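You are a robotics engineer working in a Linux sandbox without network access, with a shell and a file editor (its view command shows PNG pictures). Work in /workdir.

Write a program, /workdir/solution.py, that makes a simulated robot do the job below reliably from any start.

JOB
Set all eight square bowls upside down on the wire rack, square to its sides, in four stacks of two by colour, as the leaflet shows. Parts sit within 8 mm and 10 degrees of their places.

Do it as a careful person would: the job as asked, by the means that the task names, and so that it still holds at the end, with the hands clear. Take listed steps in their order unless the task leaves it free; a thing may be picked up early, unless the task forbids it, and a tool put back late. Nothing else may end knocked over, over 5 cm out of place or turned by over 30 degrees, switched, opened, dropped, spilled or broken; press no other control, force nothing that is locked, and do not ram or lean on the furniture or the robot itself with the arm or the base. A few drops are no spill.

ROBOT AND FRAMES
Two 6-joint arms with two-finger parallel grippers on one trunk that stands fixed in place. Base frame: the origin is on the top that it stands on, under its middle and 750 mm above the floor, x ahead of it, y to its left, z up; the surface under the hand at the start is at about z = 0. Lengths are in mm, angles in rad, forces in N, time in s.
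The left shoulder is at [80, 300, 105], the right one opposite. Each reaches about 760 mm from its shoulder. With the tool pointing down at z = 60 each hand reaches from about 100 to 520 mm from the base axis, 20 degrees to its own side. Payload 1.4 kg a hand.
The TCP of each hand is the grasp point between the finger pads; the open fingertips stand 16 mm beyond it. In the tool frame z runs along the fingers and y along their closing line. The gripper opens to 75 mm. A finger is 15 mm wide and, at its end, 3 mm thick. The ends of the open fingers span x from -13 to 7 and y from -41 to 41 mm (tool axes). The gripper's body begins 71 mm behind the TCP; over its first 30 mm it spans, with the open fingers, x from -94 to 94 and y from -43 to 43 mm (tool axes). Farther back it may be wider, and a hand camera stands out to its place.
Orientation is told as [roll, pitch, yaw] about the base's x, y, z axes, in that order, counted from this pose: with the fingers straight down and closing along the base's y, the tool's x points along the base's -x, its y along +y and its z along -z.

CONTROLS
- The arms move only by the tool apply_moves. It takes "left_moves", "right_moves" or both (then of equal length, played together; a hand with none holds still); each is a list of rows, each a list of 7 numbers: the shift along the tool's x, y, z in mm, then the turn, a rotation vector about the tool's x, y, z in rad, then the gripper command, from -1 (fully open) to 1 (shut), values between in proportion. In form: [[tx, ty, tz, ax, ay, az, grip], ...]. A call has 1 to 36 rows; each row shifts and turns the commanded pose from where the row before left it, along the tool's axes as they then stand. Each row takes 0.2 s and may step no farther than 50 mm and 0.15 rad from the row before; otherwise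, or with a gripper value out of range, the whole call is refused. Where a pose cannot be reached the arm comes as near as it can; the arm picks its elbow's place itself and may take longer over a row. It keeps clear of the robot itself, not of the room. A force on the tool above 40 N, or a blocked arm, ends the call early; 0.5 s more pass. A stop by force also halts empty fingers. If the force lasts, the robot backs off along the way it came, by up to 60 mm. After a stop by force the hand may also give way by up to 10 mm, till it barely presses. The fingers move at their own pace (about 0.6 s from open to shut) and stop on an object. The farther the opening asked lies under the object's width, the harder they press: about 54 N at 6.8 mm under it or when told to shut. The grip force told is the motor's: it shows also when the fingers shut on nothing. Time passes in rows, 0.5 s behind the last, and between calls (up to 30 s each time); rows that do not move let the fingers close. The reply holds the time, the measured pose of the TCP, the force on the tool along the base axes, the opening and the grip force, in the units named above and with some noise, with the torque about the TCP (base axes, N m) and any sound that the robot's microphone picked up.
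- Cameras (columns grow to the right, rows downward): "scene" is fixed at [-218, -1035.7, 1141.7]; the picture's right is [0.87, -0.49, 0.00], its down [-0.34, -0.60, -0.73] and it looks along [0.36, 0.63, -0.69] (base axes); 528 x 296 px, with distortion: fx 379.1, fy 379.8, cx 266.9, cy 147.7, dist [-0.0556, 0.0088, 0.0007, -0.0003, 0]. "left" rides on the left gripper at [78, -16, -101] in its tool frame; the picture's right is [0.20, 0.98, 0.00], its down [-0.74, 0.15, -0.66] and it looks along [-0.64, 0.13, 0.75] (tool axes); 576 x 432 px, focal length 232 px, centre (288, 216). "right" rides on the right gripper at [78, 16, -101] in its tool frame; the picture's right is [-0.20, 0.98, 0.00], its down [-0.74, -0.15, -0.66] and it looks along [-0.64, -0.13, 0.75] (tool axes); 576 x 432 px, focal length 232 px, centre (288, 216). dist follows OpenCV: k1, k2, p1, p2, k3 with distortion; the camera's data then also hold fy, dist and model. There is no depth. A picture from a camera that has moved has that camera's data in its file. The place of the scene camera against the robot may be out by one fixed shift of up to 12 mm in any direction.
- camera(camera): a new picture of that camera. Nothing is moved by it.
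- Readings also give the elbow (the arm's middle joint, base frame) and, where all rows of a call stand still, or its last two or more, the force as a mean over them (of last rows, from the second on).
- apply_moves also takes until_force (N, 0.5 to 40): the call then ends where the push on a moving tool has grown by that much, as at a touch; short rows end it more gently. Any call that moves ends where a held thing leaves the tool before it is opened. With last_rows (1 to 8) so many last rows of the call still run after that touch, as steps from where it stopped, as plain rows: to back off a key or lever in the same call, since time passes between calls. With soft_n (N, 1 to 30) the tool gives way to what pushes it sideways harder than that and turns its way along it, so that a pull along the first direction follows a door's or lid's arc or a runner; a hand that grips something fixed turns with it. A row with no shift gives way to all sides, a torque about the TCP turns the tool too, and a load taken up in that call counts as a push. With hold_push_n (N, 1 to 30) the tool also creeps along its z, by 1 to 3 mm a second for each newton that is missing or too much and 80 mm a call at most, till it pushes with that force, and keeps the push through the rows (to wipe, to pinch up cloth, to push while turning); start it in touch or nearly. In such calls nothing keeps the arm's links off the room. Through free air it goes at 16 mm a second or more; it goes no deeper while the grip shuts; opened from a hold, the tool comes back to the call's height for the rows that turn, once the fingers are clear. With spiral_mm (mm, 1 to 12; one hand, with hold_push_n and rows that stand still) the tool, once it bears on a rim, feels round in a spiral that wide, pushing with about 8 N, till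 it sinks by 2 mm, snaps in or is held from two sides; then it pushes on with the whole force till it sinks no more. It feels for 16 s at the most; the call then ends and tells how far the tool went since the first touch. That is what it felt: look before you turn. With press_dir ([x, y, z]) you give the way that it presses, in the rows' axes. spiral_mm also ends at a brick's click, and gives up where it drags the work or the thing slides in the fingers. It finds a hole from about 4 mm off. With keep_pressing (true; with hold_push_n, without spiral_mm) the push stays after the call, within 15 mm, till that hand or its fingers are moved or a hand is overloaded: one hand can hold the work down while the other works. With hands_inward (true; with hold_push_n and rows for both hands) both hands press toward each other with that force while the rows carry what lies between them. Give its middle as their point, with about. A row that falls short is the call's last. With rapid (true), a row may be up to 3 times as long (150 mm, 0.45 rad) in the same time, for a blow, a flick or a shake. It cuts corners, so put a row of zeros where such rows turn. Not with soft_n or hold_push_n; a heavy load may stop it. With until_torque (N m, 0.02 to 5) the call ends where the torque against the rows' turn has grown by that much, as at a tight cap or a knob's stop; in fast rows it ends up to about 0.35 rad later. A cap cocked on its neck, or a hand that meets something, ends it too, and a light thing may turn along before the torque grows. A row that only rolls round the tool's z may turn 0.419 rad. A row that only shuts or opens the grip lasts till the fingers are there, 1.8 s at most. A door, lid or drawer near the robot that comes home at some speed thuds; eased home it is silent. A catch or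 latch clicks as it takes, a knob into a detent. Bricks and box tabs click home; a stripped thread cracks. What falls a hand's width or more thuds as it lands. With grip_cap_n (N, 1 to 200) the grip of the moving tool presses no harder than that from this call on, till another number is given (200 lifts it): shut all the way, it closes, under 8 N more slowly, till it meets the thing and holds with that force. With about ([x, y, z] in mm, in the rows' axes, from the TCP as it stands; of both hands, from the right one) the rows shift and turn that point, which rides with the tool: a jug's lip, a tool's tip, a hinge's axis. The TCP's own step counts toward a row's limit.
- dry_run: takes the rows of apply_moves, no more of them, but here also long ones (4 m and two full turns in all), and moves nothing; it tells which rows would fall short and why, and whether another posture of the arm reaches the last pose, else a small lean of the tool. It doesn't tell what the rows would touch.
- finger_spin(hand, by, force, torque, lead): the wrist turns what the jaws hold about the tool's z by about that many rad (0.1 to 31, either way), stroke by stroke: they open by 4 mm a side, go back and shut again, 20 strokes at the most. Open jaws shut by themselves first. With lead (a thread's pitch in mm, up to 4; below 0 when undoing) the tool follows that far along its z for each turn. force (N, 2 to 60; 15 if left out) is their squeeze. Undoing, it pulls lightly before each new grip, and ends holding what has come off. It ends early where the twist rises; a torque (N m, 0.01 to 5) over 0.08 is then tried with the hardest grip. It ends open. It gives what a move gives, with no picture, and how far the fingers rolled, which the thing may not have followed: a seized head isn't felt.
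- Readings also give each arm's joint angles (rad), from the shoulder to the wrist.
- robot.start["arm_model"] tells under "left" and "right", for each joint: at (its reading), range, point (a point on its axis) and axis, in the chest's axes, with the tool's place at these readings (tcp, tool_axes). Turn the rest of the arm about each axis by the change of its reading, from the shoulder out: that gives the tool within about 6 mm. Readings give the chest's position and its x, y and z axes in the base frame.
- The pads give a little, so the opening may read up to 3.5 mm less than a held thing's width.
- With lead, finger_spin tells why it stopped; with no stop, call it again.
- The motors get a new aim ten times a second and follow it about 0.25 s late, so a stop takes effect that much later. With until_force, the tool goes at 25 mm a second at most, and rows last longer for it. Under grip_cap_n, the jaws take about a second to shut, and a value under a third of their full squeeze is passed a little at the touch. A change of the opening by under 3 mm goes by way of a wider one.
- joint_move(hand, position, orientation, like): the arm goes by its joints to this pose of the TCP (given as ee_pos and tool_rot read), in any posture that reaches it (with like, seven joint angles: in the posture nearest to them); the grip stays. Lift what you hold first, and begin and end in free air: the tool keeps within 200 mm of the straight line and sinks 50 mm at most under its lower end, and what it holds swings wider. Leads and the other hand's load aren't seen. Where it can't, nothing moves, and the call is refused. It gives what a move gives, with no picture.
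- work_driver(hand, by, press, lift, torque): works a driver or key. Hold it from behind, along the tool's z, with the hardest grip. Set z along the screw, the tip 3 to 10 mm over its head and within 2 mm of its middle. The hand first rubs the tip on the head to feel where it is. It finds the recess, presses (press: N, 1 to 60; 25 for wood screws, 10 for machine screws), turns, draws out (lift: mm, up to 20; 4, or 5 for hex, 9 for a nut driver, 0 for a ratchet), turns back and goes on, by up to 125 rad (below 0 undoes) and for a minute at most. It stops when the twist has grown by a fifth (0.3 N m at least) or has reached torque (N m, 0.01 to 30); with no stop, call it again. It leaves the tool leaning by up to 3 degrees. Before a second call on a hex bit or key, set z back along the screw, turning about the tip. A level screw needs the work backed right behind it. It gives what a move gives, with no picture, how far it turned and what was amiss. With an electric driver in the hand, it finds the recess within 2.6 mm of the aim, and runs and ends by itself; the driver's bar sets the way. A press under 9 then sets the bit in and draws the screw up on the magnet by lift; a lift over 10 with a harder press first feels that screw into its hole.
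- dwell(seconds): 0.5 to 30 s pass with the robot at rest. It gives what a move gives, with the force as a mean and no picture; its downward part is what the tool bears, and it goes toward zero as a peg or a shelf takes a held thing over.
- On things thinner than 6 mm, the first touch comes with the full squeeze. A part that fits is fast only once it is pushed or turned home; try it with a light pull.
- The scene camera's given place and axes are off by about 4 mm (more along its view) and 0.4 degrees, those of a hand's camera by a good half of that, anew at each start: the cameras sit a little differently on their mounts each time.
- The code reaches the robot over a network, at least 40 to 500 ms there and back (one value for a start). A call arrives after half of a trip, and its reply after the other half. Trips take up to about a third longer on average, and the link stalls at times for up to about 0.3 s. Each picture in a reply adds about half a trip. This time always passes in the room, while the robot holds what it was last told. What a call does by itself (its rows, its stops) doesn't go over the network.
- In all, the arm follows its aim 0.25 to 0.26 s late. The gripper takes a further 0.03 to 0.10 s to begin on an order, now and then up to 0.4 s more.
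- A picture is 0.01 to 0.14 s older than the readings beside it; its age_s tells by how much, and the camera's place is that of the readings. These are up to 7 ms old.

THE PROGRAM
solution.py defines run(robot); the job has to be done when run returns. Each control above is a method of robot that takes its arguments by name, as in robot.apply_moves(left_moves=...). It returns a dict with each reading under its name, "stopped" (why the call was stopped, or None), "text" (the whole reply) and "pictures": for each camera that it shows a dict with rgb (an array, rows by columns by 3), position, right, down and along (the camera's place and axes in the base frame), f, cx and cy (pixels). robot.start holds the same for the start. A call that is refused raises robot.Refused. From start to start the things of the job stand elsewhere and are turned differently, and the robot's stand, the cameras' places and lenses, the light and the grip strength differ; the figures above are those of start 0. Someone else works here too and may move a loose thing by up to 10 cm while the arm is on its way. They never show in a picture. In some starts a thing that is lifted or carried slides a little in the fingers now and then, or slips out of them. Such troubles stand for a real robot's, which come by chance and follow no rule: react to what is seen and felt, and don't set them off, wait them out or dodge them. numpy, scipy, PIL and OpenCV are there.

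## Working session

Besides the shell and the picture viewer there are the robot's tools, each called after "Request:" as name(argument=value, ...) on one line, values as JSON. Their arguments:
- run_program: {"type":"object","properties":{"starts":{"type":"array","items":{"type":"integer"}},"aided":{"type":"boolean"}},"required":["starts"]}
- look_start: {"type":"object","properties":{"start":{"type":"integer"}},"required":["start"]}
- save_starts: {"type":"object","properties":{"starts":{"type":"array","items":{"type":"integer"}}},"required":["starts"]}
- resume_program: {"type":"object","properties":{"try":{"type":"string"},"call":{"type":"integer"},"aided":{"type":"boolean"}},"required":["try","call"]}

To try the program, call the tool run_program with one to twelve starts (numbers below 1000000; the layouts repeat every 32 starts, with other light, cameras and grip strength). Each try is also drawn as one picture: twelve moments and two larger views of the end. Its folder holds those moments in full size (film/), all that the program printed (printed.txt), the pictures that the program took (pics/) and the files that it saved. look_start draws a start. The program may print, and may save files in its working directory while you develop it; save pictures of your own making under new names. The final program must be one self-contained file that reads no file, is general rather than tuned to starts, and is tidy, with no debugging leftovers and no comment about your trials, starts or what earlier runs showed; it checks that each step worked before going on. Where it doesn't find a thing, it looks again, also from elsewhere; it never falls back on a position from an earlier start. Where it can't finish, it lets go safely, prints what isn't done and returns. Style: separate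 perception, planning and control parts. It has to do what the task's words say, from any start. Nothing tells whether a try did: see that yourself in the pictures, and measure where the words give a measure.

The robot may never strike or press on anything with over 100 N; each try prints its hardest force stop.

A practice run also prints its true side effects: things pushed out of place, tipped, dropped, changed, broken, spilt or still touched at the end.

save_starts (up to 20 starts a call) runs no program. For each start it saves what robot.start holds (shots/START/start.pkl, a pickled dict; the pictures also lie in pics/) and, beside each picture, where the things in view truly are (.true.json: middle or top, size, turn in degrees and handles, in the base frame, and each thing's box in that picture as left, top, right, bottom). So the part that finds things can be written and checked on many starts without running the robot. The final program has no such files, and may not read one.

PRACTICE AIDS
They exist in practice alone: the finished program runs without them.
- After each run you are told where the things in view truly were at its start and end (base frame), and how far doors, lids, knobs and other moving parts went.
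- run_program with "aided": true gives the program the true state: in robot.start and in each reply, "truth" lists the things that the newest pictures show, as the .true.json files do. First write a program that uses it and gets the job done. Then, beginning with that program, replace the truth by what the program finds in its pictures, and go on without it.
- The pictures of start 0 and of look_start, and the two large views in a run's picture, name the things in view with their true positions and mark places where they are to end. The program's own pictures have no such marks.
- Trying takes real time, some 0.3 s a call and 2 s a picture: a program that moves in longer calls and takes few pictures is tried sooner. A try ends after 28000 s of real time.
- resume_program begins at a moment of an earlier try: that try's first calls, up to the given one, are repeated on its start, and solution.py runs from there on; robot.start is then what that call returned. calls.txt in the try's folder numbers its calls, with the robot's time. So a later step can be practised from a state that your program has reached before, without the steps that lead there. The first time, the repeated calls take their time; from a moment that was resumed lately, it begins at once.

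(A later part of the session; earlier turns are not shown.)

```bash
cd /workdir; cat src/a_geometry.py src/b1_things.py src/b2_robot.py src/e1_space.py
```

```text
"""Sets eight square bowls upside down on the wire rack, in four stacks of two by colour.

One hand pinches a bowl's wall and turns it over. The other takes it by its base and sets it on
the rack, while the first one watches. Lengths are in mm and angles in rad.
"""
import collections
import copy
import itertools

import cv2
import numpy as np
from scipy import ndimage
from scipy.spatial.transform import Rotation


class Setback(Exception):
    """A step did not go as planned; what is seen and felt decides how to go on."""


class NoWay(Setback):
    """No free posture or path was found, and nothing has moved."""


# ----------------------------------------------------------------------------
# Geometry: a pose is a 4x4 matrix, a doubt the covariance of a small step of it
# ----------------------------------------------------------------------------

def frame(rot=np.eye(3), pos=(0, 0, 0)):
    pose = np.zeros(np.broadcast_shapes(np.shape(rot)[:-2], np.shape(pos)[:-1]) + (4, 4))
    pose[..., :3, :3], pose[..., :3, 3], pose[..., 3, 3] = rot, pos, 1
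    return pose


def shift(x=0.0, y=0.0, z=0.0):
    return frame(pos=np.stack(np.broadcast_arrays(x, y, z), -1))


def turn(x=0.0, y=0.0, z=0.0):
    return frame(Rotation.from_rotvec(np.stack(np.broadcast_arrays(x, y, z), -1)).as_matrix())


def inverse(pose):
    back = np.swapaxes(pose[..., :3, :3], -1, -2)
    return frame(back, -(back @ pose[..., :3, 3:])[..., 0])


def carry(pose, points):
    return np.asarray(points, float) @ pose[:3, :3].T + pose[:3, 3]


def step_between(a, b):
    """Shift and rotation vector, along the axes of a, that lead from a to b."""
    delta = inverse(a) @ b
    return np.concatenate([delta[..., :3, 3], Rotation.from_matrix(delta[..., :3, :3]).as_rotvec()], -1)


def stepped(pose, step):
    return pose @ frame(Rotation.from_rotvec(step[..., 3:]).as_matrix(), step[..., :3])


def apart(a, b):
    """Distance in mm and angle in degrees between poses."""
    cosine = ((a[..., :3, :3] * b[..., :3, :3]).sum(axis=(-2, -1)) - 1) / 2
    return np.linalg.norm(a[..., :3, 3] - b[..., :3, 3], axis=-1), np.degrees(np.arccos(np.clip(cosine, -1, 1)))


def unit(vectors):
    vectors = np.asarray(vectors, float)
    return vectors / np.maximum(np.linalg.norm(vectors, axis=-1, keepdims=True), 1e-9)


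def lattice(*axes):
    return np.array(list(itertools.product(*axes)), float)


def doubt(mm, degrees):
    """The doubt of a pose that is known to about so many mm and degrees."""
    return np.diag(np.r_[np.broadcast_to(mm, 3), np.radians(np.broadcast_to(degrees, 3))] ** 2)


def handed_on(frame_doubt, pose):
    """What the doubt of a frame means for a body at that pose in it."""
    back = inverse(pose)
    rot, cross = back[:3, :3], np.cross(back[:3, 3], back[:3, :3].T).T
    lever = np.block([[rot, cross], [np.zeros((3, 3)), rot]])
    return lever @ frame_doubt @ lever.T
# ----------------------------------------------------------------------------
# The things of the job
# ----------------------------------------------------------------------------

# The shades of each colour as chroma; blue turns teal in the light that a green bowl throws on it.
COLOURS = {"pink": [(0.42, 0.01)], "yellow": [(0.49, 0.38)], "green": [(-0.02, 0.68)],
           "blue": [(-0.45, -0.2), (-0.4, 0.04)]}
BOWL_HEIGHT = 44.0
NESTING = 10.0
# Height over the foot, half width and squareness of the outer wall.
BOWL_PROFILE = np.array([(-0.3, 25, 5.2), (2, 26.6, 4.6), (3.5, 29.7, 4.4), (6, 33.0, 4.15), (9, 35.6, 3.8),
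                         (13, 38.2, 3.45), (18, 40.5, 3.1), (25, 42.8, 3.0), (34, 45.1, 2.95), (42.4, 46.8, 2.82)])
UPSIDE_DOWN = turn(x=np.pi)
QUARTERS = turn(z=np.arange(4) * np.pi / 2)

# The rack's frame lies on the table under its middle, with y along the wires.
RACK_BARS = np.array([
    (-105.5, 155.4, 160.2, 105.5, 166.6, 171), (-105.5, -163.4, 160.2, 105.5, -152.2, 171),
    (96.2, -152.4, 145.2, 103.8, 155.6, 152.6), (-104, -152.4, 144.9, -96.6, 155.6, 152.1),
    (94.8, 154.6, 5, 105.5, 165.6, 160), (94.5, -163.7, 5, 105.5, -152.6, 160),
    (-105.5, 154.6, 5, -95, 165.9, 160), (-105.5, -163.7, 5, -94.8, -152.6, 160)]).reshape(-1, 2, 3)
RACK_HALF = np.array([105.5, 165.0])
WIRE_PITCH, WIRE_RADIUS, WIRE_HEIGHT = 16.57, 1.4, 148.0
RACK_WIRES = np.array([((x, -143, WIRE_HEIGHT), (x, 153, WIRE_HEIGHT)) for x in 78.8 - WIRE_PITCH * np.arange(11)]
                      + [((-95, y, 145.3), (95, y, 145.3)) for y in (138.6, -43.1, -132.3)])
DECK = WIRE_HEIGHT + WIRE_RADIUS

# The leaflet: where the stacks stand on the rack, and the order of colours and layers.
STACKS = {"blue": (48, -55), "pink": (48, 63), "green": (-48, -55), "yellow": (-48, 63)}
ORDER = [(colour, layer) for layer in (0, 1) for colour in STACKS]


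def bowl_shape(count=64):
    """Points all over a bowl's outer wall. Its frame lies in its middle, with z toward its mouth."""
    angles = np.arange(count) * 2 * np.pi / count
    height, half, power = BOWL_PROFILE.T[..., None]
    radius = half / (np.abs(np.cos(angles)) ** power + np.abs(np.sin(angles)) ** power) ** (1 / power)
    points = np.stack([radius * np.cos(angles), radius * np.sin(angles), height + 0 * angles - BOWL_HEIGHT / 2], -1)
    return points.reshape(-1, 3)


BOWL_SHAPE = bowl_shape()
PAIR_SHAPE = np.vstack([BOWL_SHAPE, BOWL_SHAPE[-64:] + (0, 0, NESTING)])


def resting(x, y, support, yaw, mouth_up):
    """The pose of a bowl that lies flat at that height."""
    return shift(x, y, support + BOWL_HEIGHT / 2) @ turn(z=yaw) @ (np.eye(4) if mouth_up else UPSIDE_DOWN)


def alike(pose, model):
    """Of a bowl's four like poses, the one nearest to a model."""
    poses = pose @ QUARTERS
    return poses[np.argmin(apart(model, poses)[1])]
# ----------------------------------------------------------------------------
# The robot's shape and kinematics
# ----------------------------------------------------------------------------

HANDS = ("left", "right")
OTHER = {"left": "right", "right": "left"}
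TOOL_DOWN = np.diag([-1.0, 1.0, -1.0])
WIDE_OPEN = 75.0
# Along the tool's z: a finger's far and near edge in x, and its thickness.
FINGER = np.array([(14.6, -7.1, 5.85, 2.5), (9.9, -11.0, 5.93, 3.36), (-0.1, -19.2, 6.1, 4.98),
                   (-13.1, -29.9, 6.3, 7.21), (-28.1, -42.2, 6.56, 13.24), (-43.1, -54.5, 6.8, 19.26),
                   (-57.0, -66.0, 7.0, 27.0), (-72.0, -75.0, -6.0, 26.0)])
GRIPPER_BODY = lattice((-80, -12), (-50, 50), (-68, -100))
ARM_BALLS = 10


def finger_corners(opening, side, heights):
    """Corners of a finger's sections in the tool frame: inner far, inner near, outer near, outer far."""
    far, near, thick = (np.interp(-np.asarray(heights), -FINGER[:, 0], FINGER[:, k]) for k in (1, 2, 3))
    inner = side * (opening / 2 + 0.029 * (FINGER[0, 0] - heights))
    outer = side * (opening / 2 + thick)
    return np.stack([np.c_[x, y, heights] for x, y in ((far, inner), (near, inner), (near, outer), (far, outer))], 1)


def hand_bodies(opening):
    """The hand as convex bodies in the tool frame."""
    bodies = [GRIPPER_BODY]
    for side in (1, -1):
        corners = finger_corners(opening, side, FINGER[:, 0])
        bodies += [corners[a:b].reshape(-1, 3) for a, b in ((0, 4), (3, 8))]
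    return bodies


def wrist_balls(hand):
    """Balls (x, y, z, radius) that cover a hand's motor and camera, in its tool frame."""
    side = -1 if hand == "left" else 1
    return np.array([(-44, 0, -118, 32), (-44, 0, -150, 32), (88, 18 * side, -112, 20)]
                    + [(x, 0.2 * x * side, -114, 11) for x in (0, 20, 40, 60)])


def hand_balls(hand, opening):
    """Balls that cover a whole hand."""
    balls = [(x, y, -86, 27) for x in (-68, -20) for y in (-22, 22)] + [(-80, 0, -108, 22)]
    for x, out, z, radius in ((0, 1, 11, 6), (-8, 2, 5, 7), (0, 2, -2, 7), (-17, 3, -8, 8), (-2, 3, -15, 9),
                              (-27, 5, -20, 9), (-3, 7, -31, 11), (-22, 7, -33, 12), (-40, 8, -37, 12),
                              (-7, 12, -54, 16), (-32, 12, -56, 16), (-55, 12, -56, 16), (-80, 10, -64, 19)):
        balls += [(x, way * (opening / 2 + out), z, radius) for way in (1, -1)]
    return np.vstack([wrist_balls(hand), balls])


class Kinematics:
    """One arm, with the joints: swing, shoulder, elbow, wrist pitch, wrist yaw, roll."""

    def __init__(self, start, hand):
        model = start["arm_model"][hand]
        used = [0, 1, 3, 4, 5, 6]
        chest = np.array(start["chest position"]).round()
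        points = np.array(model["point"])[used] + chest
        axes = unit(np.array(model["axis"])[used])
        reads, ranges = np.array(model["at"])[used], np.array(model["range"])[used]
        tool = frame(np.array(model["tool_axes"]).T, np.array(model["tcp"]) + chest)
        wrist = points[5] + axes[5] * ((points[4] - points[5]) @ axes[5])
        self.base = np.r_[points[0, :2], points[1, 2]]
        self.reach = np.linalg.norm(points[1, :2] - points[0, :2])
        self.upper = np.linalg.norm(points[2] - points[1])
        self.fore = np.linalg.norm(points[3] - points[2])
        self.neck = np.linalg.norm(wrist - points[3])
        self.offsets, self.stand = np.zeros(6), shift(*self.base)
        self.tip = shift(*(carry(inverse(tool), wrist) * [-1, 0, -1]))
        sense = np.sign([axes[0, 2], 1, 1, 1, -axes[4] @ tool[:3, 0], axes[5] @ tool[:3, 2]])
        ends = self.joints(tool)[:, None] + sense[:, None] * (ranges - reads[:, None])
        self.low, self.high = ends.min(axis=1), ends.max(axis=1)
        self.low[2] = max(self.low[2], 0.3)

    def corrected(self, errors):
        """The same arm with offsets of its joints, a step of its stand and a step of its tool."""
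        arm = copy.copy(self)
        arm.offsets, arm.stand, arm.tip = errors[:6], stepped(self.stand, errors[6:12]), stepped(self.tip, errors[12:])
        return arm

    def joints(self, poses):
        """Joint angles for tool poses; NaN where the arm is too short."""
        poses = inverse(self.stand) @ poses @ inverse(self.tip)
        rot, wrist = poses[..., :3, :3], poses[..., :3, 3]
        swing = np.arctan2(wrist[..., 1], wrist[..., 0])
        out = np.stack([np.cos(swing), np.sin(swing), 0 * swing], -1)
        side = np.stack([-np.sin(swing), np.cos(swing), 0 * swing], -1)
        along = rot[..., 2]
        yaw = np.arcsin(np.clip((along * side).sum(-1), -1, 1))
        pitch = (np.arctan2((along * out).sum(-1), along[..., 2]) + np.pi / 2) % (2 * np.pi) - np.pi / 2
        hinge = np.cos(pitch)[..., None] * out - np.sin(pitch)[..., None] * np.array([0, 0, 1.0])
        roll = np.arctan2(-(rot[..., 1] * hinge).sum(-1), (rot[..., 0] * hinge).sum(-1))
        r = np.hypot(wrist[..., 0], wrist[..., 1]) - self.reach - self.neck * np.sin(pitch)
        z = wrist[..., 2] - self.neck * np.cos(pitch)
        bend = (r * r + z * z - self.upper ** 2 - self.fore ** 2) / (2 * self.upper * self.fore)
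        elbow = np.where(np.abs(bend) <= 1, np.arccos(np.clip(bend, -1, 1)), np.nan)
        shoulder = np.arctan2(r, z) - np.arctan2(self.fore * np.sin(elbow), self.upper + self.fore * np.cos(elbow))
        return np.stack([swing, shoulder, elbow, pitch - shoulder - elbow, yaw, roll], -1) - self.offsets

    def chain(self, joints):
        """Shoulder, elbow, knuckle and wrist points, the wrist yaw's axis and the tool's pose."""
        swing, shoulder, elbow, pitch, yaw, roll = np.moveaxis(joints + self.offsets, -1, 0)[..., None]
        ahead, left, up, origin = self.stand[:3].T
        out, side = np.cos(swing) * ahead + np.sin(swing) * left, np.cos(swing) * left - np.sin(swing) * ahead

        def leaning(angle):
            return np.sin(angle) * out + np.cos(angle) * up

        pitch = shoulder + elbow + pitch
        points = [origin + self.reach * out]
        for length, angle in ((self.upper, shoulder), (self.fore, shoulder + elbow), (self.neck, pitch)):
            points.append(points[-1] + length * leaning(angle))
        hinge = leaning(pitch + np.pi / 2)
        along = np.cos(yaw) * leaning(pitch) + np.sin(yaw) * side
        x_axis = np.cos(roll) * hinge + np.sin(roll) * np.cross(along, hinge)
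        return points, hinge, frame(np.stack([x_axis, np.cross(along, x_axis), along], -1), points[-1]) @ self.tip

    def pose(self, joints):
        return self.chain(joints)[2]

    def slack(self, joints):
        """The least distance of any joint from an end of its range."""
        return np.nan_to_num(np.minimum(joints - self.low, self.high - joints).min(-1), nan=-1.0)

    def balls(self, joints, on_hand):
        """Middles and radii of balls that cover the arm and what its hand bears, for any number of postures."""
        (shoulder, elbow, knuckle, wrist), hinge, poses = self.chain(joints)
        spots = [(shoulder + (elbow - shoulder) * t, 46) for t in (0.5, 0.75)]
        spots += [(elbow + (knuckle - elbow) * t, r) for t, r in ((0, 60), (0.25, 66), (0.5, 56), (0.75, 46), (1, 42))]
        spots += [(wrist - 48 * hinge, 38), (0.5 * (wrist + knuckle) - 25 * hinge, 36), (wrist, 34)]
        hand = on_hand[:, :3] @ np.swapaxes(poses[..., :3, :3], -1, -2) + poses[..., None, :3, 3]
        middles = np.concatenate([np.stack([spot for spot, _ in spots], -2), hand], -2)
        return middles, np.r_[[radius for _, radius in spots], on_hand[:, 3]]
# ----------------------------------------------------------------------------
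# Planning
# ----------------------------------------------------------------------------

WORKSPACE = np.array([(-160, -720), (700, 720)])
TRUNK_RADIUS = 55.0
LEAFLET_LEAN, LEAFLET_HEIGHT = 0.35, 300.0
RESTS = {hand: np.array([(side * swing, -0.35, 1.5, 1.2, 0, 0) for swing in (0, 0.6, 1.2)])
         for hand, side in zip(HANDS, (1, -1))}
BOWL_BALLS = np.c_[lattice((-24, 0, 24), (-24, 0, 24), [3]), [25.0] * 9]


def box_distance(points, low, high):
    beyond = np.maximum(np.asarray(low) - points, points - np.asarray(high))
    return np.linalg.norm(np.maximum(beyond, 0), axis=-1) + np.minimum(beyond.max(axis=-1), 0)


def ball_distance(points, middles, radii):
    squares = (points ** 2).sum(-1)[..., None] - 2 * points @ np.swapaxes(middles, -1, -2) \
        + (middles ** 2).sum(-1)[..., None, :]
    return (np.sqrt(np.maximum(squares, 0)) - radii).min(axis=-1)


def gap_between(balls, others):
    """The least distance between two sets of middles and radii."""
    return (ball_distance(balls[0], *others) - balls[1]).min(axis=-1)


def efforts(poses):
    """The lengths of the steps along tool poses, in rows at an easy pace."""
    distances, angles = apart(poses[..., :-1, :, :], poses[..., 1:, :, :])
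    return np.maximum(distances / 36, angles / 6.3)


def bowl_distance(points, pose):
    """About how far points are from a bowl, taken as solid."""
    x, y, z = np.moveaxis(carry(inverse(pose), points), -1, 0)
    out = np.cbrt(np.abs(x * x * x) + np.abs(y * y * y)) - np.clip(42 + 0.35 * z, 33, 48)
    up = np.abs(z) - BOWL_HEIGHT / 2
    return np.hypot(np.maximum(out, 0), np.maximum(up, 0)) + np.minimum(np.maximum(out, up), 0)


def rack_distance(points, pose):
    """How far points are from the rack, with the room under its deck taken as solid."""
    points = np.abs(carry(inverse(pose), points))
    return np.minimum(box_distance(points, (-999, -999, -999), (*RACK_HALF, RACK_BARS[2, 1, 2])),
                      box_distance(points, RACK_BARS[0, 0] * [1, 1, 0] - [0, 3, 0], RACK_BARS[0, 1]))


def hand_load(limb, opening, load=None):
    """Balls that cover a hand, and a bowl at that pose in it."""
    balls = hand_balls(limb.name, opening)
    return balls if load is None else np.vstack([balls, np.c_[carry(load, BOWL_BALLS[:, :3]), BOWL_BALLS[:, 3]]])


class Space:
    """The room that one arm has. Bowls that it is to ignore are left out; the other arm would stand aside."""

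    def __init__(self, world, limb, on_hand, ignoring=(), floor=0.0):
        self.model, self.on_hand, self.rack = limb.model, on_hand, world.rack
        self.floor = floor if world.rack is not None else RACK_BARS[0, 1, 2]
        bowls = [bowl for bowl in world.bowls if bowl not in ignoring and bowl.holder is not limb]
        self.bowls = [bowl.pose for bowl in bowls if bowl.pose[2, 3] + BOWL_HEIGHT / 2 > floor]
        other = world.other(limb)
        joints = RESTS[other.name][-1] if other in ignoring else other.joints
        middles, radii = other.model.balls(joints, hand_load(other, other.width))
        self.balls = np.vstack([other.model.base - [0, 0, 30], middles]), np.r_[70, radii]
        # The leaflet stands behind the things of the job, so the arms keep to the near side of them.
        far = world.rack_guess[0, 3] + (55 if world.rack is None else RACK_HALF[0] + 15)
        middles, radii = self.model.balls(limb.joints, hand_load(limb, limb.width))
        reached = [middles + radii[:, None] * (1, 0, 0)] + [bowl.middle + (65, 0, -22) for bowl in world.bowls]
        x, y, z = np.vstack(reached).T
        self.far = [np.max(x - LEAFLET_LEAN * z, where=side * y > 0, initial=far) for side in (1, -1)]

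    def distance(self, points):
        """How far points are from the nearest thing above the floor."""
        x, y, z = np.moveaxis(points, -1, 0)
        behind = np.where(y > 0, *self.far) + LEAFLET_LEAN * np.minimum(z, LEAFLET_HEIGHT) - x
        gaps = [np.maximum(behind, z - LEAFLET_HEIGHT), np.hypot(x, y) - TRUNK_RADIUS,
                -box_distance(points[..., :2], *WORKSPACE), ball_distance(points, *self.balls)]
        gaps += [bowl_distance(points, pose) for pose in self.bowls]
        if self.rack is not None:
            gaps.append(rack_distance(points, self.rack))
        return np.min(gaps, axis=0)

    def room(self, joints):
        """For each posture, the least gap in mm between the arm and anything else."""
        middles, radii = self.model.balls(np.nan_to_num(joints), self.on_hand)
        floor = self.floor * (np.arange(len(radii)) >= 2)
        gap = (np.minimum(self.distance(middles), middles[..., 2] - floor) - radii).min(axis=-1)
        hand, base = middles[..., ARM_BALLS:, :], self.model.base
        for own, radius in ((base - [0, 0, 30], 50), (middles[..., :1, :], 30), (middles[..., 1:2, :], 30)):
            gap = np.minimum(gap, (np.linalg.norm(hand - own, axis=-1) - radii[ARM_BALLS:]).min(axis=-1) - radius)
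        wrist = middles[..., ARM_BALLS - 1, :2] - base[:2]
        ahead = wrist[..., 0] * np.cos(joints[..., 0]) + wrist[..., 1] * np.sin(joints[..., 0])
        return np.nan_to_num(np.minimum(gap, ahead - 55), nan=-100.0)

    def ease(self, tools, least_room=3.0):
        """For rows of tool poses, how easily the arm takes all of them: about 1 at best, under 0 if it cannot."""
        joints = self.model.joints(tools)
        slack = self.model.slack(joints).min(axis=-1)
        room = np.full(slack.shape, -100.0)
        room[slack > 0.05] = self.room(joints[slack > 0.05]).min(axis=-1)
        shares = np.minimum([(slack - 0.05) / 0.2, (room - least_room) / 25], 1.5)
        return np.where(shares.min(axis=0) > 0, 0.8 * np.minimum(shares.min(axis=0), 1) + 0.15 * shares.mean(axis=0), -9)

    def route(self, start, goal, random, margin=35.0):
        """Postures that lead from start to goal with as much room as can be had, and the room that they lack."""
        low, high = self.model.low + 0.06, self.model.high - 0.06
        shares = np.linspace(0, 1, 28)[:, None]
        bows = np.sin(np.pi * shares * [1, 2, 3]) / [1, 2, 3]
        direct = start + shares * (goal - start)
        ends = self.room(np.array([start, goal]))
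        wanted = np.minimum(margin, np.minimum(ends[0] + 250 * shares, ends[1] + 250 * (1 - shares)))[:, 0]

        def judge(bends):
            paths = np.clip(direct + bows @ bends, np.minimum(low, direct), np.maximum(high, direct))
            lack = np.maximum(wanted - self.room(paths), 0)
            length = np.linalg.norm(np.diff(paths, axis=-2) * [3, 3, 2, 1, 1, 0.6], axis=-1).sum(-1)
            return length + 0.02 * (lack ** 2).mean(-1) + 0.1 * lack.max(-1), lack.max(-1), paths

        best, width = np.zeros((3, 6)), np.full((3, 6), 0.4)
        for trial in range(14):
            if (trial == 0 or trial > 3) and judge(best)[1] < 4:
                break
            bends = np.concatenate([best[None], best + width * random.standard_normal((60, 3, 6))])
            elite = bends[np.argsort(judge(bends)[0])[:8]]
            best, width = elite[0], 0.5 * width + 0.45 * elite.std(axis=0)
        _, lack, path = judge(best)
        return path, max(lack, 12 - ends[1])
```

```bash
cd /workdir; ls runs/035_start8; cat dev/drive.py; wc -l runs/035_start*/trace.txt
```

```text
calls.txt
film
film.png
moves.jsonl
pics
printed.txt
solution.py
trace.txt
views
from lib import *
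import lib, traceback
class Logged:
    def __init__(s,robot):
        s._r=robot; s.start=robot.start; s.Refused=robot.Refused; s.n=0; s.clock=0; s.truth=robot.start.get('truth'); s.out=open('trace.txt','w',buffering=1); s.pic=None; s.last=robot.start
        s.moves=open('moves.jsonl','w',buffering=1)
    def say(s,*a): s.out.write(f'{s.n:3d} {s.clock:6.1f} '+' '.join(map(str,a))+'\n')
    def __getattr__(s,name):
        f=getattr(s._r,name)
        def g(**k):
            s.n+=1; r=f(**k)
            if name=='camera': s.truth=r.get('truth'); s.pic=r['pictures'][k['camera']]; return r
            s.clock=r['clock']; s.last=r
            odd=[l for l in r['text'].split('\n') if l.split(':')[0] not in ('clock','chest position','chest axes') and not l.startswith(('left_','right_')) and 'allow a turn' not in l and l.strip()]
            if r['stopped'] or odd: s.say('!!',name,r['left_grip_width'],r['right_grip_width'],str(r['stopped'])[:70],[o[:90] for o in odd if o!=r['stopped']])
            return r
        return g
def rel_truth(R,W,b):
    if not R.truth or W.rack is None: return ''
    rk=[t for t in R.truth if 'rack' in t['name']]
    if rk: R.rack=shift(*rk[0]['centre'][:2])@turn(z=np.radians(rk[0]['yaw']+90))
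    if 'rack' not in R.__dict__: return ''
    p=(inverse(W.rack)@b.pose); ts=[t for t in R.truth if 'square' in t['name']]
    if not ts: return 'no truth'
    t=min(ts,key=lambda t:np.linalg.norm(carry(inverse(R.rack),t['centre'])-p[:3,3])); c=carry(inverse(R.rack),t['centre'])
    return f"est {p[:3,3].round(1)} tilt {np.degrees(np.arccos(np.clip(p[2,2],-1,1))):.0f} err {(p[:3,3]-c).round(1)} ttilt {t['tilt']}"
def wrap(o,n,before=None,after=None):
    f=getattr(o,n)
    def g(*a,**k):
        if before: before(*a)
        r=f(*a,**k)
        if after: after(r,*a)
        return r
    setattr(o,n,g)
def clean(W):
    W2=copy.copy(W); W2.__dict__={k:x for k,x in W.__dict__.items() if not callable(x)}; W2.glimpses=collections.deque(maxlen=5); return W2
def drive(robot,stop_after=None,main=None,save=True,limit=1500):
    R=Logged(robot); J=Job(R); W=J.world; os.makedirs('views',exist_ok=True); S={}
    lib.print=lambda *a: (R.say('PRINT',*a),print(R.n,*a))
    def name(x): return getattr(x,'name',None) or getattr(x,'colour','')
    for n in ('take','hand_over','set_down','stack','lower','examine','search','inspect','recover'):
        wrap(J,n,lambda *a,n=n: R.say('==',n,*map(name,a)))
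    def snap(v,limb): pickle.dump((clean(W),limb.name,R.pic,R.truth),open(f'views/{R.n:04d}.pkl','wb'))
    if save: wrap(J,'view',after=snap)
    if not hasattr(lib,'_fr'): lib._fr=lib.fit_rack; lib._find=lib.find_rack
    def fr(*a): S['rack']=r=lib._fr(*a); return r
    def find(*a): S['rack']=r=lib._find(*a); return r
    lib.fit_rack,lib.find_rack=fr,find
    def racked(tag):
        def after(ok,v,*a):
            f=S.pop('rack',None)
            if f: R.say(' ',tag,v.limb.name,ok,f'{f.matched:.3f} seen {f.seen:.2f}',deg(step_between(S['p0'],v.pose)),W.calibration.state[36:].round(2))
        return after
    wrap(W,'sight_rack',lambda v,*a: S.update(p0=v.pose),racked('rack')); wrap(W,'rack_unchanged',lambda v,*a: S.update(p0=v.pose),racked('hover'))
    wrap(W,'fit',after=lambda f,*a: S.setdefault('fits',[]).append(f))
    wrap(W,'note_bowl',after=lambda r,v,b,f: S.update(noted=f))
    def tracked(r,v,b):
        fs=S.pop('fits',[]); f=S.pop('noted',None) or (max(fs,key=lambda f:f.matched) if fs else None)
        if r is not None or f:
            R.say('  trk',v.limb.name,b.colour,r,f'm {f.matched:.2f} s {f.seen:.2f} n{len(fs)}' if f else '',rel_truth(R,W,b),('inhand',deg(step_between(b.grasp.held,inverse(b.local))).tolist(),'w',float(b.holder.width)) if b.holder else b.support)
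    wrap(W,'track',lambda *a: (S.pop('fits',0),S.pop('noted',0)),tracked)
    wrap(W,'discover',after=lambda b,v,c: b and R.say('  new',v.limb.name,c,f'm {S["noted"].matched:.2f} s {S["noted"].seen:.2f}',rel_truth(R,W,b),b.support))
    D=J.drive
    wrap(D,'grip',lambda l,o: S.update(o=D.openings[l],t=R.clock),lambda r,l,o: o!=S['o'] and R.say('  grip',l.name,o,l.width,R.last[l.name+'_grasp_force'],R.last[l.name+'_contact_force'],f'{R.clock-S["t"]:.1f}s','other',W.other(l).width))
    wrap(D,'part',lambda *a: S.update(t=R.clock),lambda r,g,o,away,l,goal: R.say('  part',l.name,l.width,R.last[l.name+'_grasp_force'],np.round(apart(l.tool,goal),1),f'{R.clock-S["t"]:.1f}s'))
    wrap(D,'settle',lambda l,g,*w: S.update(s0=(R.n,np.round(apart(l.tool,g),1))),lambda r,l,g,*w: R.say('  settle',l.name,R.n-S['s0'][0],S['s0'][1],np.round(apart(l.tool,g),1),R.last[l.name+'_contact_force']))
    def played(r,cs):
        for l,c in cs.items(): R.moves.write(json.dumps(dict(n=R.n,t=R.clock,hand=l.name,rows=len(c),q0=S['q0'][l].tolist(),cmd=np.array(c)[-3:].tolist(),q=l.joints.tolist(),sag=D.sags[l].tolist(),w=float(l.width),held=W.held_by(l) is not None,force=list(map(float,R.last[l.name+'_contact_force']))))+'\n')
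    wrap(D,'play',lambda cs: S.update(q0={l:l.joints for l in cs}),played)
    wrap(D,'relax',after=lambda r,l,*o: R.say('  relax',l.name,l.width,R.last[l.name+'_grasp_force'],R.last[l.name+'_contact_force']))
    P=J.planner
    wrap(P,'hand_over',after=lambda r,*a: R.say('  plan',f'tilt {np.degrees(np.arccos(r[0][2,2])):.0f}',(r[0]-r[1])[:3,3].round(),f'turn {apart(r[0],r[1])[1]:.0f}'))
    if not hasattr(lib,'_route'): lib._route=lib.Space.route
    def route(sp,a,b,*r):
        path,lack=lib._route(sp,a,b,*r); rm=sp.room(path)
        if rm.min()<3 or lack>12: R.say('  route',f'ends {rm[0]:.0f} {rm[-1]:.0f} min {rm.min():.0f} at {rm.argmin()} lack {lack:.0f}')
        return path,lack
    lib.Space.route=route
    def late(*a):
        if R.clock>limit: raise KeyboardInterrupt
    wrap(J,'view',late)
    if stop_after: J.MOST_STEPS=stop_after
    try: main(J,R) if main else J.run()
    except KeyboardInterrupt: lib.print('dev time limit')
    except Exception: R.say(traceback.format_exc()); print(traceback.format_exc()[-900:])
    R.say('cal',np.degrees(W.calibration.state[:6]).round(1),W.calibration.state[6:9].round(1),np.degrees(W.calibration.state[18:24]).round(1),W.calibration.state[24:27].round(1))
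    return J
   450 runs/035_start10/trace.txt
   389 runs/035_start11/trace.txt
   407 runs/035_start12/trace.txt
   497 runs/035_start13/trace.txt
   459 runs/035_start3/trace.txt
   584 runs/035_start6/trace.txt
   619 runs/035_start8/trace.txt
   687 runs/035_start9/trace.txt
  4092 total
```

```bash
cd /workdir; cat src/c1_view.py src/c3_bowls.py; cat dev/see.py
```

```text
# ----------------------------------------------------------------------------
# Perception
# ----------------------------------------------------------------------------

def chroma(rgb):
    """Colour as a point of the plane, grey at the origin, apart from brightness."""
    red, green, blue = rgb[..., 0], rgb[..., 1], rgb[..., 2]
    top = np.maximum(np.maximum(red, green), blue) + 8
    return np.stack([(red - 0.5 * (green + blue)) / top, 0.866 * (green - blue) / top], -1)


def resemblance(chromas, shade):
    """How much of a shade chromas have, less what they stray from its hue."""
    aim = np.float32(shade) / np.float32(np.dot(shade, shade))
    along, across = chromas @ aim, np.abs(chromas @ np.array([-aim[1], aim[0]]))
    return along - 2.0 * np.maximum(across - 0.15, 0)


def sample(image, pixels):
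    """Bilinear samples of an image at pixels of any shape."""
    flat = np.asarray(pixels, np.float32).reshape(-1, 2)
    grid = np.resize(flat, (len(flat) // 512 + 1, 512, 2))
    values = cv2.remap(image, grid, None, cv2.INTER_LINEAR, borderMode=cv2.BORDER_REPLICATE)
    return values.reshape((-1,) + image.shape[2:])[:len(flat)].reshape(np.shape(pixels)[:-1] + image.shape[2:])


class View:
    """A picture, freed of distortion, with the pose that was told for its camera."""

    def __init__(self, picture, white=None):
        self.focal = np.array([picture["f"], picture.get("fy", picture["f"])])
        self.middle = np.array([picture["cx"], picture["cy"]]) - 0.5
        self.rgb = np.asarray(picture["rgb"], np.float32)
        if np.any(picture.get("dist", 0)):
            lens = np.array([[self.focal[0], 0, self.middle[0]], [0, self.focal[1], self.middle[1]], [0, 0, 1]])
            self.rgb = cv2.undistort(self.rgb, lens, np.array(picture["dist"], float))
        axes = np.array([picture["right"], picture["down"], picture["along"]]).T
        self.pose = frame(Rotation.from_matrix(axes).as_matrix(), picture["position"])
        self.size = np.array(self.rgb.shape[1::-1])
        self.hidden = np.zeros(self.rgb.shape[:2], np.uint8)
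        self.white = self.find_white() if white is None else white
        self.soft = cv2.GaussianBlur(self.rgb, (0, 0), 0.7)
        self.shades = np.log(self.soft + 25)
        self.chroma = chroma(self.soft * (self.white.mean() / self.white).astype(np.float32))
        self._likeness = {}

    def find_white(self):
        """The colour of the bright, nearly grey things, chiefly the table."""
        pixels = self.rgb[::4, ::4].reshape(-1, 3)
        pixels = pixels[np.linalg.norm(chroma(pixels), axis=1) < 0.3]
        level = pixels.mean(axis=1)
        bright = pixels[(level >= np.percentile(level, 45)) & (level <= np.percentile(level, 92))]
        return np.maximum(np.median(bright, axis=0), 1.0)

    def likeness(self, colour):
        """About 1 where the picture has that bowl colour (or "any"), and 0 where it is grey or has another."""
        if not self._likeness:
            raw = np.array([np.max([resemblance(self.chroma, shade) for shade in shades], axis=0)
                            for shades in COLOURS.values()])
            self._likeness = dict(zip(COLOURS, np.clip(raw - 2 * (raw.max(axis=0) - raw), -0.2, 0.9)), any=raw.max(axis=0))
        return self._likeness[colour]

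    def project(self, points):
        """Pixels of points that are given in the camera's frame."""
        return points[..., :2] / np.maximum(points[..., 2:], 1.0) * self.focal + self.middle

    def rays(self, pixels):
        flat = (np.asarray(pixels, float) - self.middle) / self.focal
        return np.concatenate([flat, np.ones_like(flat[..., :1])], -1)

    def shows(self, pixels, border=3):
        """Which pixels lie in the picture and behind no known thing."""
        inside = ((pixels >= border) & (pixels <= self.size - 1 - border)).all(axis=-1)
        cells = np.clip(np.round(pixels), 0, self.size - 1).astype(int)
        return inside & (self.hidden[cells[..., 1], cells[..., 0]] == 0)

    def covered(self, bodies, grow=0):
        """Mask of convex bodies, each a set of points in the camera's frame."""
        mask = np.zeros_like(self.hidden)
        for points in bodies:
            points = points[points[:, 2] > 8]
            if len(points) >= 3:
                pixels = np.clip(self.project(points), -4000, 4000)
                cv2.fillConvexPoly(mask, cv2.convexHull(np.round(pixels * 8).astype(np.int32)), 1, shift=3)
        if grow:
            mask = cv2.dilate(mask, cv2.getStructuringElement(cv2.MORPH_ELLIPSE, (2 * grow + 1, 2 * grow + 1)))
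        return mask

    def normal_slopes(self, pose, points, normals):
        """How many pixels points move along their normals for a step of the body's pose."""
        seen = carry(pose, points)
        scaled = normals * self.focal / seen[:, 2:]
        pull = np.c_[scaled, -(scaled * seen[:, :2]).sum(axis=1) / seen[:, 2]] @ pose[:3, :3]
        return np.c_[pull, np.cross(points, pull)]


class Fit:
    """A body's pose in a camera's frame, its doubt, how much of the body was seen and how well it matched."""

    def __init__(self, pose, pose_doubt, seen, matched):
        self.pose, self.doubt, self.seen, self.matched = pose, pose_doubt, seen, matched

    def surprises(self, expected, expected_doubt):
        step = step_between(expected, self.pose)
        return step @ np.linalg.solve(expected_doubt + self.doubt, step) > 20


def robust_step(slopes, gaps, weights, scale, pull, information):
    """Gauss-Newton step that closes the gaps, ignores stray ones and heeds a prior."""
    step = np.zeros(len(pull))
    for _ in range(4):
        trust = weights / (1 + ((gaps - slopes @ step) / scale) ** 2) ** 2
        normal = slopes.T @ (slopes * trust[:, None]) + information
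        step = np.linalg.solve(normal, slopes.T @ (trust * gaps) + information @ pull)
    return step, normal


def refine_edges(view, pixels, normals):
    """Offsets along the normals to where the colour is halfway between its two sides."""
    offsets = np.arange(-3, 3.01, 0.5)
    colours = sample(view.rgb, pixels[:, None] + offsets[:, None] * normals[:, None])
    inner, outer = colours[:, :2].mean(axis=1), colours[:, -2:].mean(axis=1)
    change = inner - outer
    share = ((colours - outer[:, None]) * change[:, None]).sum(-1) / ((change ** 2).sum(-1)[:, None] + 1)
    return 0.5 * (np.clip(share, 0, 1).sum(axis=1) - len(offsets) / 2)
EDGE_LOSS = 0.45


def bowl_outline(view, pose, count=120, shape=BOWL_SHAPE):
    """Evenly spaced points of a bowl's outline: on the bowl, as pixels, and their outward normals."""
    pixels = view.project(carry(pose, shape))
    hull = cv2.convexHull(pixels.astype(np.float32), returnPoints=False)[:, 0]
    after = np.roll(hull, -1)
    sides = pixels[after] - pixels[hull]
    lengths = np.maximum(np.linalg.norm(sides, axis=1), 1e-6)
    ends = np.cumsum(lengths)
    marks = (np.arange(count) + 0.5) * ends[-1] / count
    k = np.searchsorted(ends, marks)
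    share = (1 - (ends[k] - marks) / lengths[k])[:, None]
    points = shape[hull[k]] * (1 - share) + shape[after[k]] * share
    return points, view.project(carry(pose, points)), unit(np.c_[sides[k, 1], -sides[k, 0]])


def bowl_share(view, pose, colour=None):
    """How much of a bowl at that pose would be seen; with a colour, how much of what is seen has it."""
    if pose[2, 3] < 55:
        return 0.0
    _, pixels, _ = bowl_outline(view, pose, 40)
    middle = pixels.mean(axis=0)
    pixels = middle + np.array([0.4, 0.7, 0.9])[:, None, None] * (pixels - middle)
    seen = view.shows(pixels)
    if colour is None:
        return seen.mean()
    return (seen & (sample(view.likeness(colour), pixels) > 0.3)).sum() / max(seen.sum(), 1)


def find_bowl_edges(view, colour, pixels, normals, reach):
    """Along each normal, the offset at which a colour ends for good, and how far that can be trusted.

    Glare whitens parts of a bowl, so close by it is the sharp edge at or beyond the colour's end that counts.
    """
    offsets = np.arange(-reach - 3, reach + 3.01)
    spots = pixels[:, None] + offsets[:, None] * normals[:, None]
    clear = view.shows(spots)
    ahead = np.maximum.accumulate((sample(view.likeness(colour), spots) * clear)[:, ::-1], axis=1)[:, ::-1]
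    falls = ahead[:, 1:-5] - ahead[:, 5:-1]
    strength = np.minimum(falls / 0.4, 1.5) * (falls > 0.16) * (ahead[:, 1:-5] > 0.35)
    if reach <= 4:
        shades = sample(view.shades, spots)
        edges = np.linalg.norm(shades[:, 2:-4] - shades[:, 4:-2], axis=-1)
        glare = (shades[:, 1:-5].mean(axis=-1) > np.log(view.white.mean())) & (ahead[:, 5:-1] < 0.35) & (edges > 0.3)
        strength = np.maximum(strength, 0.8 * glare) * edges / (edges + 0.15)
    strength *= clear[:, :-6] & clear[:, 3:-3] & clear[:, 6:]
    offsets = offsets[3:-3]
    best = np.argmax(strength * (1 - 0.4 * (offsets / reach) ** 2), axis=1)
    gaps = offsets[best]
    if reach <= 4:
        gaps = gaps + np.clip(refine_edges(view, pixels + gaps[:, None] * normals, normals), -1, 1) + EDGE_LOSS
    return gaps, np.minimum(2 * strength[np.arange(len(best)), best], 1)


def fit_bowl(view, colour, guess, guess_doubt, shape=BOWL_SHAPE):
    """Moves a guessed bowl, or a nested pair, until its outline lies on the edge of its colour."""
    information = np.linalg.inv(guess_doubt)
    pose, widest = guess, np.clip(24 * view.focal[0] / np.linalg.norm(guess[:3, 3]), 6, 24)
    for reach in np.r_[np.geomspace(widest, 3, 6).round(), 3, 2, 2]:
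        points, pixels, normals = bowl_outline(view, pose, shape=shape)
        gaps, trust = find_bowl_edges(view, colour, pixels, normals, reach)
        noise = max(0.7, reach / 3.0)
        step, normal = robust_step(view.normal_slopes(pose, points, normals), gaps, trust * 0.5 / noise ** 2,
                                   1.5 * noise, step_between(pose, guess), information)
        pose = stepped(pose, step)
    seen = view.shows(pixels + 4 * normals) & view.shows(pixels - 4 * normals)
    matched = (seen & (trust > 0.4) & (np.abs(gaps) < 1.5)).sum() / max(seen.sum(), 1)
    return Fit(pose, np.linalg.inv(normal), seen.mean(), matched)


def find_patches(view, colour, taken):
    """Middles of the patches of a colour that lie outside a mask, the largest first."""
    patches = cv2.morphologyEx((view.likeness(colour) > 0.4).astype(np.uint8), cv2.MORPH_CLOSE, np.ones((5, 5)))
    depth = cv2.distanceTransform(np.pad(patches & (taken == 0), 1), cv2.DIST_L2, 5)[1:-1, 1:-1]
    found = []
    while depth.max() > 5 and len(found) < 6:
        radius, pixel = depth.max(), np.unravel_index(depth.argmax(), depth.shape)[::-1]
        found.append(np.array(pixel, float))
        cv2.circle(depth, tuple(map(int, pixel)), int(2 * radius), 0, -1)
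    return found
from lib import *
import lib
def load(run,n):
    d=(glob.glob(f'/workdir/runs/{run}*/views/{n:04d}.pkl')+glob.glob(f'{run}/views/{n:04d}.pkl'))[0]
    W,h,pic,tr=pickle.load(open(d,'rb')); l=W.limbs[h]
    W.__dict__.setdefault('glimpses',collections.deque(maxlen=5)); W.__dict__.setdefault('lost',[])
    for b in W.bowls: b.__dict__.setdefault('misses',0); b.__dict__.setdefault('given_up',False)
    return W,l,HandView(pic,l,W.other(l)),tr
def show(run,ns,cols=2,sc=1.0,over=True):
    ims=[]
    for n in ns:
        W,l,v,tr=load(run,n); im=overlay(v,W,sc) if over else cv2.resize(v.rgb[::-1,::-1,::-1].astype('u1'),None,fx=sc,fy=sc)
        cv2.putText(im,f'{n} {l.name}',(5,18),0,.6,(0,0,255),2); ims.append(im)
    grid(ims,cols)
def crop(v,X,im,sc,size=130):
    c=v.project(X[:3,3]); c=(c+.5)*sc
    return cv2.getRectSubPix(im,(int(2*size*sc),int(1.6*size*sc)),tuple(map(float,c)))[::-1,::-1].copy()
if __name__=='__main__':
    ns=list(map(int,sys.argv[2:])); show(sys.argv[1],ns,1 if len(ns)==1 else 2 if len(ns)<5 else 3,2. if len(ns)==1 else 1.,not os.environ.get('RAW'))
```

```bash
cd /workdir; for s in 8 9; do echo "#### $s"; grep -n -E "PRINT|!!|==" runs/035_start$s/trace.txt | cut -c1-170 | awk -F: '{ $1=""; print }' | sed -n 1,400p | tr -s ' ' | paste -sd'|' | sed 's/| */|/g; s/== //g' | cut -c1-5000; done
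```

```text
#### 8
 21 64.5 search|33 97.2 take blue|43 115.8 hand_over left blue|56 145.1 lower right blue |61 151.3 inspect|65 159.1 take pink|75 180.8 hand_over right pink|93 218.2 lower left pink |100 226.6 inspect|104 238.9 take green|117 257.9 hand_over left green|134 292.6 lower right green |140 299.6 inspect|144 310.6 take yellow|155 330.1 hand_over right yellow|171 362.0 lower left yellow |181 380.3 inspect|185 386.2 take blue|194 404.0 set_down right blue|201 421.1 take blue|212 441.9 hand_over left blue|231 475.9 lower right blue |236 481.5 inspect|240 497.4 take pink|249 514.7 set_down left pink|255 527.6 take pink|260 543.2 !! apply_moves 36.4 36.0 None ['right hand out of reach, approached as far as the arm can row 4 (row 4 the arm would mee']|262 545.3 !! apply_moves 36.4 36.0 None ['right hand out of reach, approached as far as the arm can row 1 (row 1 the arm would mee']|264 547.4 !! apply_moves 36.4 36.0 None ['right hand out of reach, approached as far as the arm can row 1 (row 1 the arm would mee']|266 549.5 !! apply_moves 36.4 36.0 None ['right hand out of reach, approached as far as the arm can row 1 (row 1 the arm would mee']|268 549.5 PRINT a move was refused it found no way there; nothing moved|269 551.3 !! apply_moves 36.4 36.0 None ['right hand out of reach, approached as far as the arm can row 1 (row 1 the arm would mee']|269 551.3 PRINT the right arm did not follow|269 551.3 recover|272 555.2 take pink|276 561.5 !! apply_moves 36.4 36.3 None ['right hand out of reach, approached as far as the arm can row 2 (row 2 the arm would mee']|276 561.5 PRINT the right arm did not follow|276 561.5 recover|279 564.8 take pink|289 580.2 hand_over right pink|311 619.0 lower left pink |318 627.3 inspect|322 637.9 take pink|332 655.0 PRINT the pink bowl lies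 elsewhere than planned|332 655.0 recover|333 657.5 inspect|337 664.4 take pink|352 686.7 set_down left pink|360 703.0 inspect|366 720.6 take pink|378 741.5 stack left pink|380 748.5 lower left pink |387 757.1 inspect|391 765.7 take pink|403 786.5 stack left pink|404 790.6 !! apply_moves 66.8 35.8 stopped in row 11 (left hand) the held thing left the tool; the comma ['heard thud']|404 790.6 PRINT the pink bowl has slipped from the left hand|404 790.6 PRINT stopped in row 11 (left hand) the held thing left the tool; the commanded pose is now the measured one|404 790.6 recover|405 791.8 !! apply_moves 75.2 35.8 None ['heard thud']|405 791.8 inspect|411 801.7 search|465 927.6 take green|474 942.4 set_down right green|480 956.9 take green|490 977.4 hand_over left green|503 1002.6 !! apply_moves 5.9 66.7 stopped in row 1 (right hand) the held thing left the tool; the comma []|503 1002.6 PRINT stopped in row 1 (right hand) the held thing left the tool; the commanded pose is now the measured one|503 1002.6 recover|510 1011.0 hand_over left green|524 1037.2 lower right green |532 1054.0 inspect|536 1061.1 take yellow|545 1076.9 set_down left yellow|551 1091.3 take yellow|556 1106.8 !! apply_moves 36.5 35.9 None ['right hand out of reach, approached as far as the arm can row 5 (row 5 the arm would mee']|557 1106.8 PRINT a move was refused it found no way there; nothing moved|558 1108.2 !! apply_moves 36.5 35.9 None ['right hand out of reach, approached as far as the arm can row 1 (row 1 the arm would mee']|559 1108.2 PRINT a move was refused it found no way there; nothing moved|560 1109.6 !! apply_moves 36.5 35.9 None ['right hand out of reach, approached as far as the arm can row 1 (row 1 the arm would mee']|561 1109.6 PRINT a move was refused it found no way there; nothing moved|562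 1111.0 !! apply_moves 36.5 35.9 None ['right hand out of reach, approached as far as the arm can row 1 (row 1 the arm would mee']|564 1111.0 PRINT a move was refused it found no way there; nothing moved|565 1113.0 !! apply_moves 36.5 35.9 None ['right hand out of reach, approached as far as the arm can row 1 (row 1 the arm would mee']|565 1113.0 PRINT the right arm did not follow|565 1113.0 recover|567 1114.2 PRINT a move was refused it found no way there; nothing moved|568 1116.1 take yellow|572 1123.0 !! apply_moves 36.5 35.9 None ['right hand out of reach, approached as far as the arm can row 1 (row 1 the arm would mee']|572 1123.0 PRINT the right arm did not follow|572 1123.0 recover|574 1124.2 PRINT a move was refused it found no way there; nothing moved|575 1125.8 take yellow|581 1136.7 !! apply_moves 36.5 36.0 None ['right hand out of reach, approached as far as the arm can row 1 (row 1 the arm would mee']|583 1138.8 !! apply_moves 36.5 36.0 None ['right hand out of reach, approached as far as the arm can row 1 (row 1 the arm would mee']|585 1140.9 !! apply_moves 36.5 36.0 None ['right hand out of reach, approached as far as the arm can row 1 (row 1 the arm would mee']|587 1143.2 !! apply_moves 36.5 36.0 None ['right hand out of reach, approached as far as the arm can row 1 (row 1 the arm would mee']|591 1147.7 hand_over right yellow|609 1186.8 lower left yellow |612 1194.8 PRINT w
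#### 9
 21 55.9 search|49 117.0 take blue|59 129.0 hand_over left blue|72 152.9 lower right blue |78 158.8 inspect|82 165.5 take pink|92 179.6 hand_over right pink|111 209.3 lower left pink |118 215.1 inspect|122 222.8 take green|132 239.7 hand_over left green|147 266.0 lower right green |155 280.1 inspect|159 285.5 take yellow|165 296.9 PRINT the yellow bowl is not seen where it was|165 296.9 recover|167 299.7 inspect|171 307.7 take yellow|182 324.2 hand_over right yellow|198 351.0 lower left yellow |206 364.5 inspect|210 370.4 take blue|220 384.7 set_down right blue|226 397.9 take blue|238 417.9 hand_over left blue|253 444.6 lower right blue |259 450.1 inspect|263 460.2 take pink|273 472.6 set_down left pink|279 485.5 take pink|290 506.1 hand_over right pink|306 532.3 lower left pink |312 536.8 inspect|316 544.2 take green|325 555.5 set_down right green|331 566.8 take green|342 582.1 hand_over left green|356 605.9 lower right green |365 620.9 inspect|369 626.4 take yellow|378 641.7 set_down left yellow|384 654.8 take yellow|395 672.8 hand_over right yellow|410 699.0 lower left yellow |415 703.9 inspect|419 712.9 take yellow|431 728.9 stack left yellow|432 733.1 !! apply_moves 69.5 35.7 stopped in row 15 (left hand) the held thing left the tool; the comma ['heard thud']|432 733.1 PRINT the yellow bowl has slipped from the left hand|432 733.1 PRINT stopped in row 15 (left hand) the held thing left the tool; the commanded pose is now the measured one|432 733.1 recover|433 733.9 inspect|439 741.6 take yellow|455 761.3 set_down left yellow|463 774.5 inspect|467 781.5 take yellow|479 797.0 stack left yellow|480 802.5 !! apply_moves 67.0 35.7 stopped in row 17 (left hand) the held thing left the tool; the comma ['heard thud']|480 802.5 PRINT the yellow bowl has slipped from the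 left hand|480 802.5 PRINT stopped in row 17 (left hand) the held thing left the tool; the commanded pose is now the measured one|480 802.5 recover|481 803.4 inspect|487 812.0 take yellow|497 826.8 set_down right yellow|503 839.2 inspect|507 846.4 take green|519 861.7 set_down right green|527 875.1 inspect|531 881.4 take green|543 895.8 stack right green|545 900.7 lower right green |550 905.6 inspect|554 911.9 take yellow|565 927.1 stack left yellow|567 934.1 lower left yellow |573 939.5 inspect|577 945.6 take green|589 961.9 stack right green|591 968.5 lower right green |596 973.4 inspect|600 979.6 take yellow|611 993.1 hand_over right yellow|627 1022.7 lower left yellow |634 1035.5 inspect|640 1048.8 PRINT all eight bowls are in their places
```

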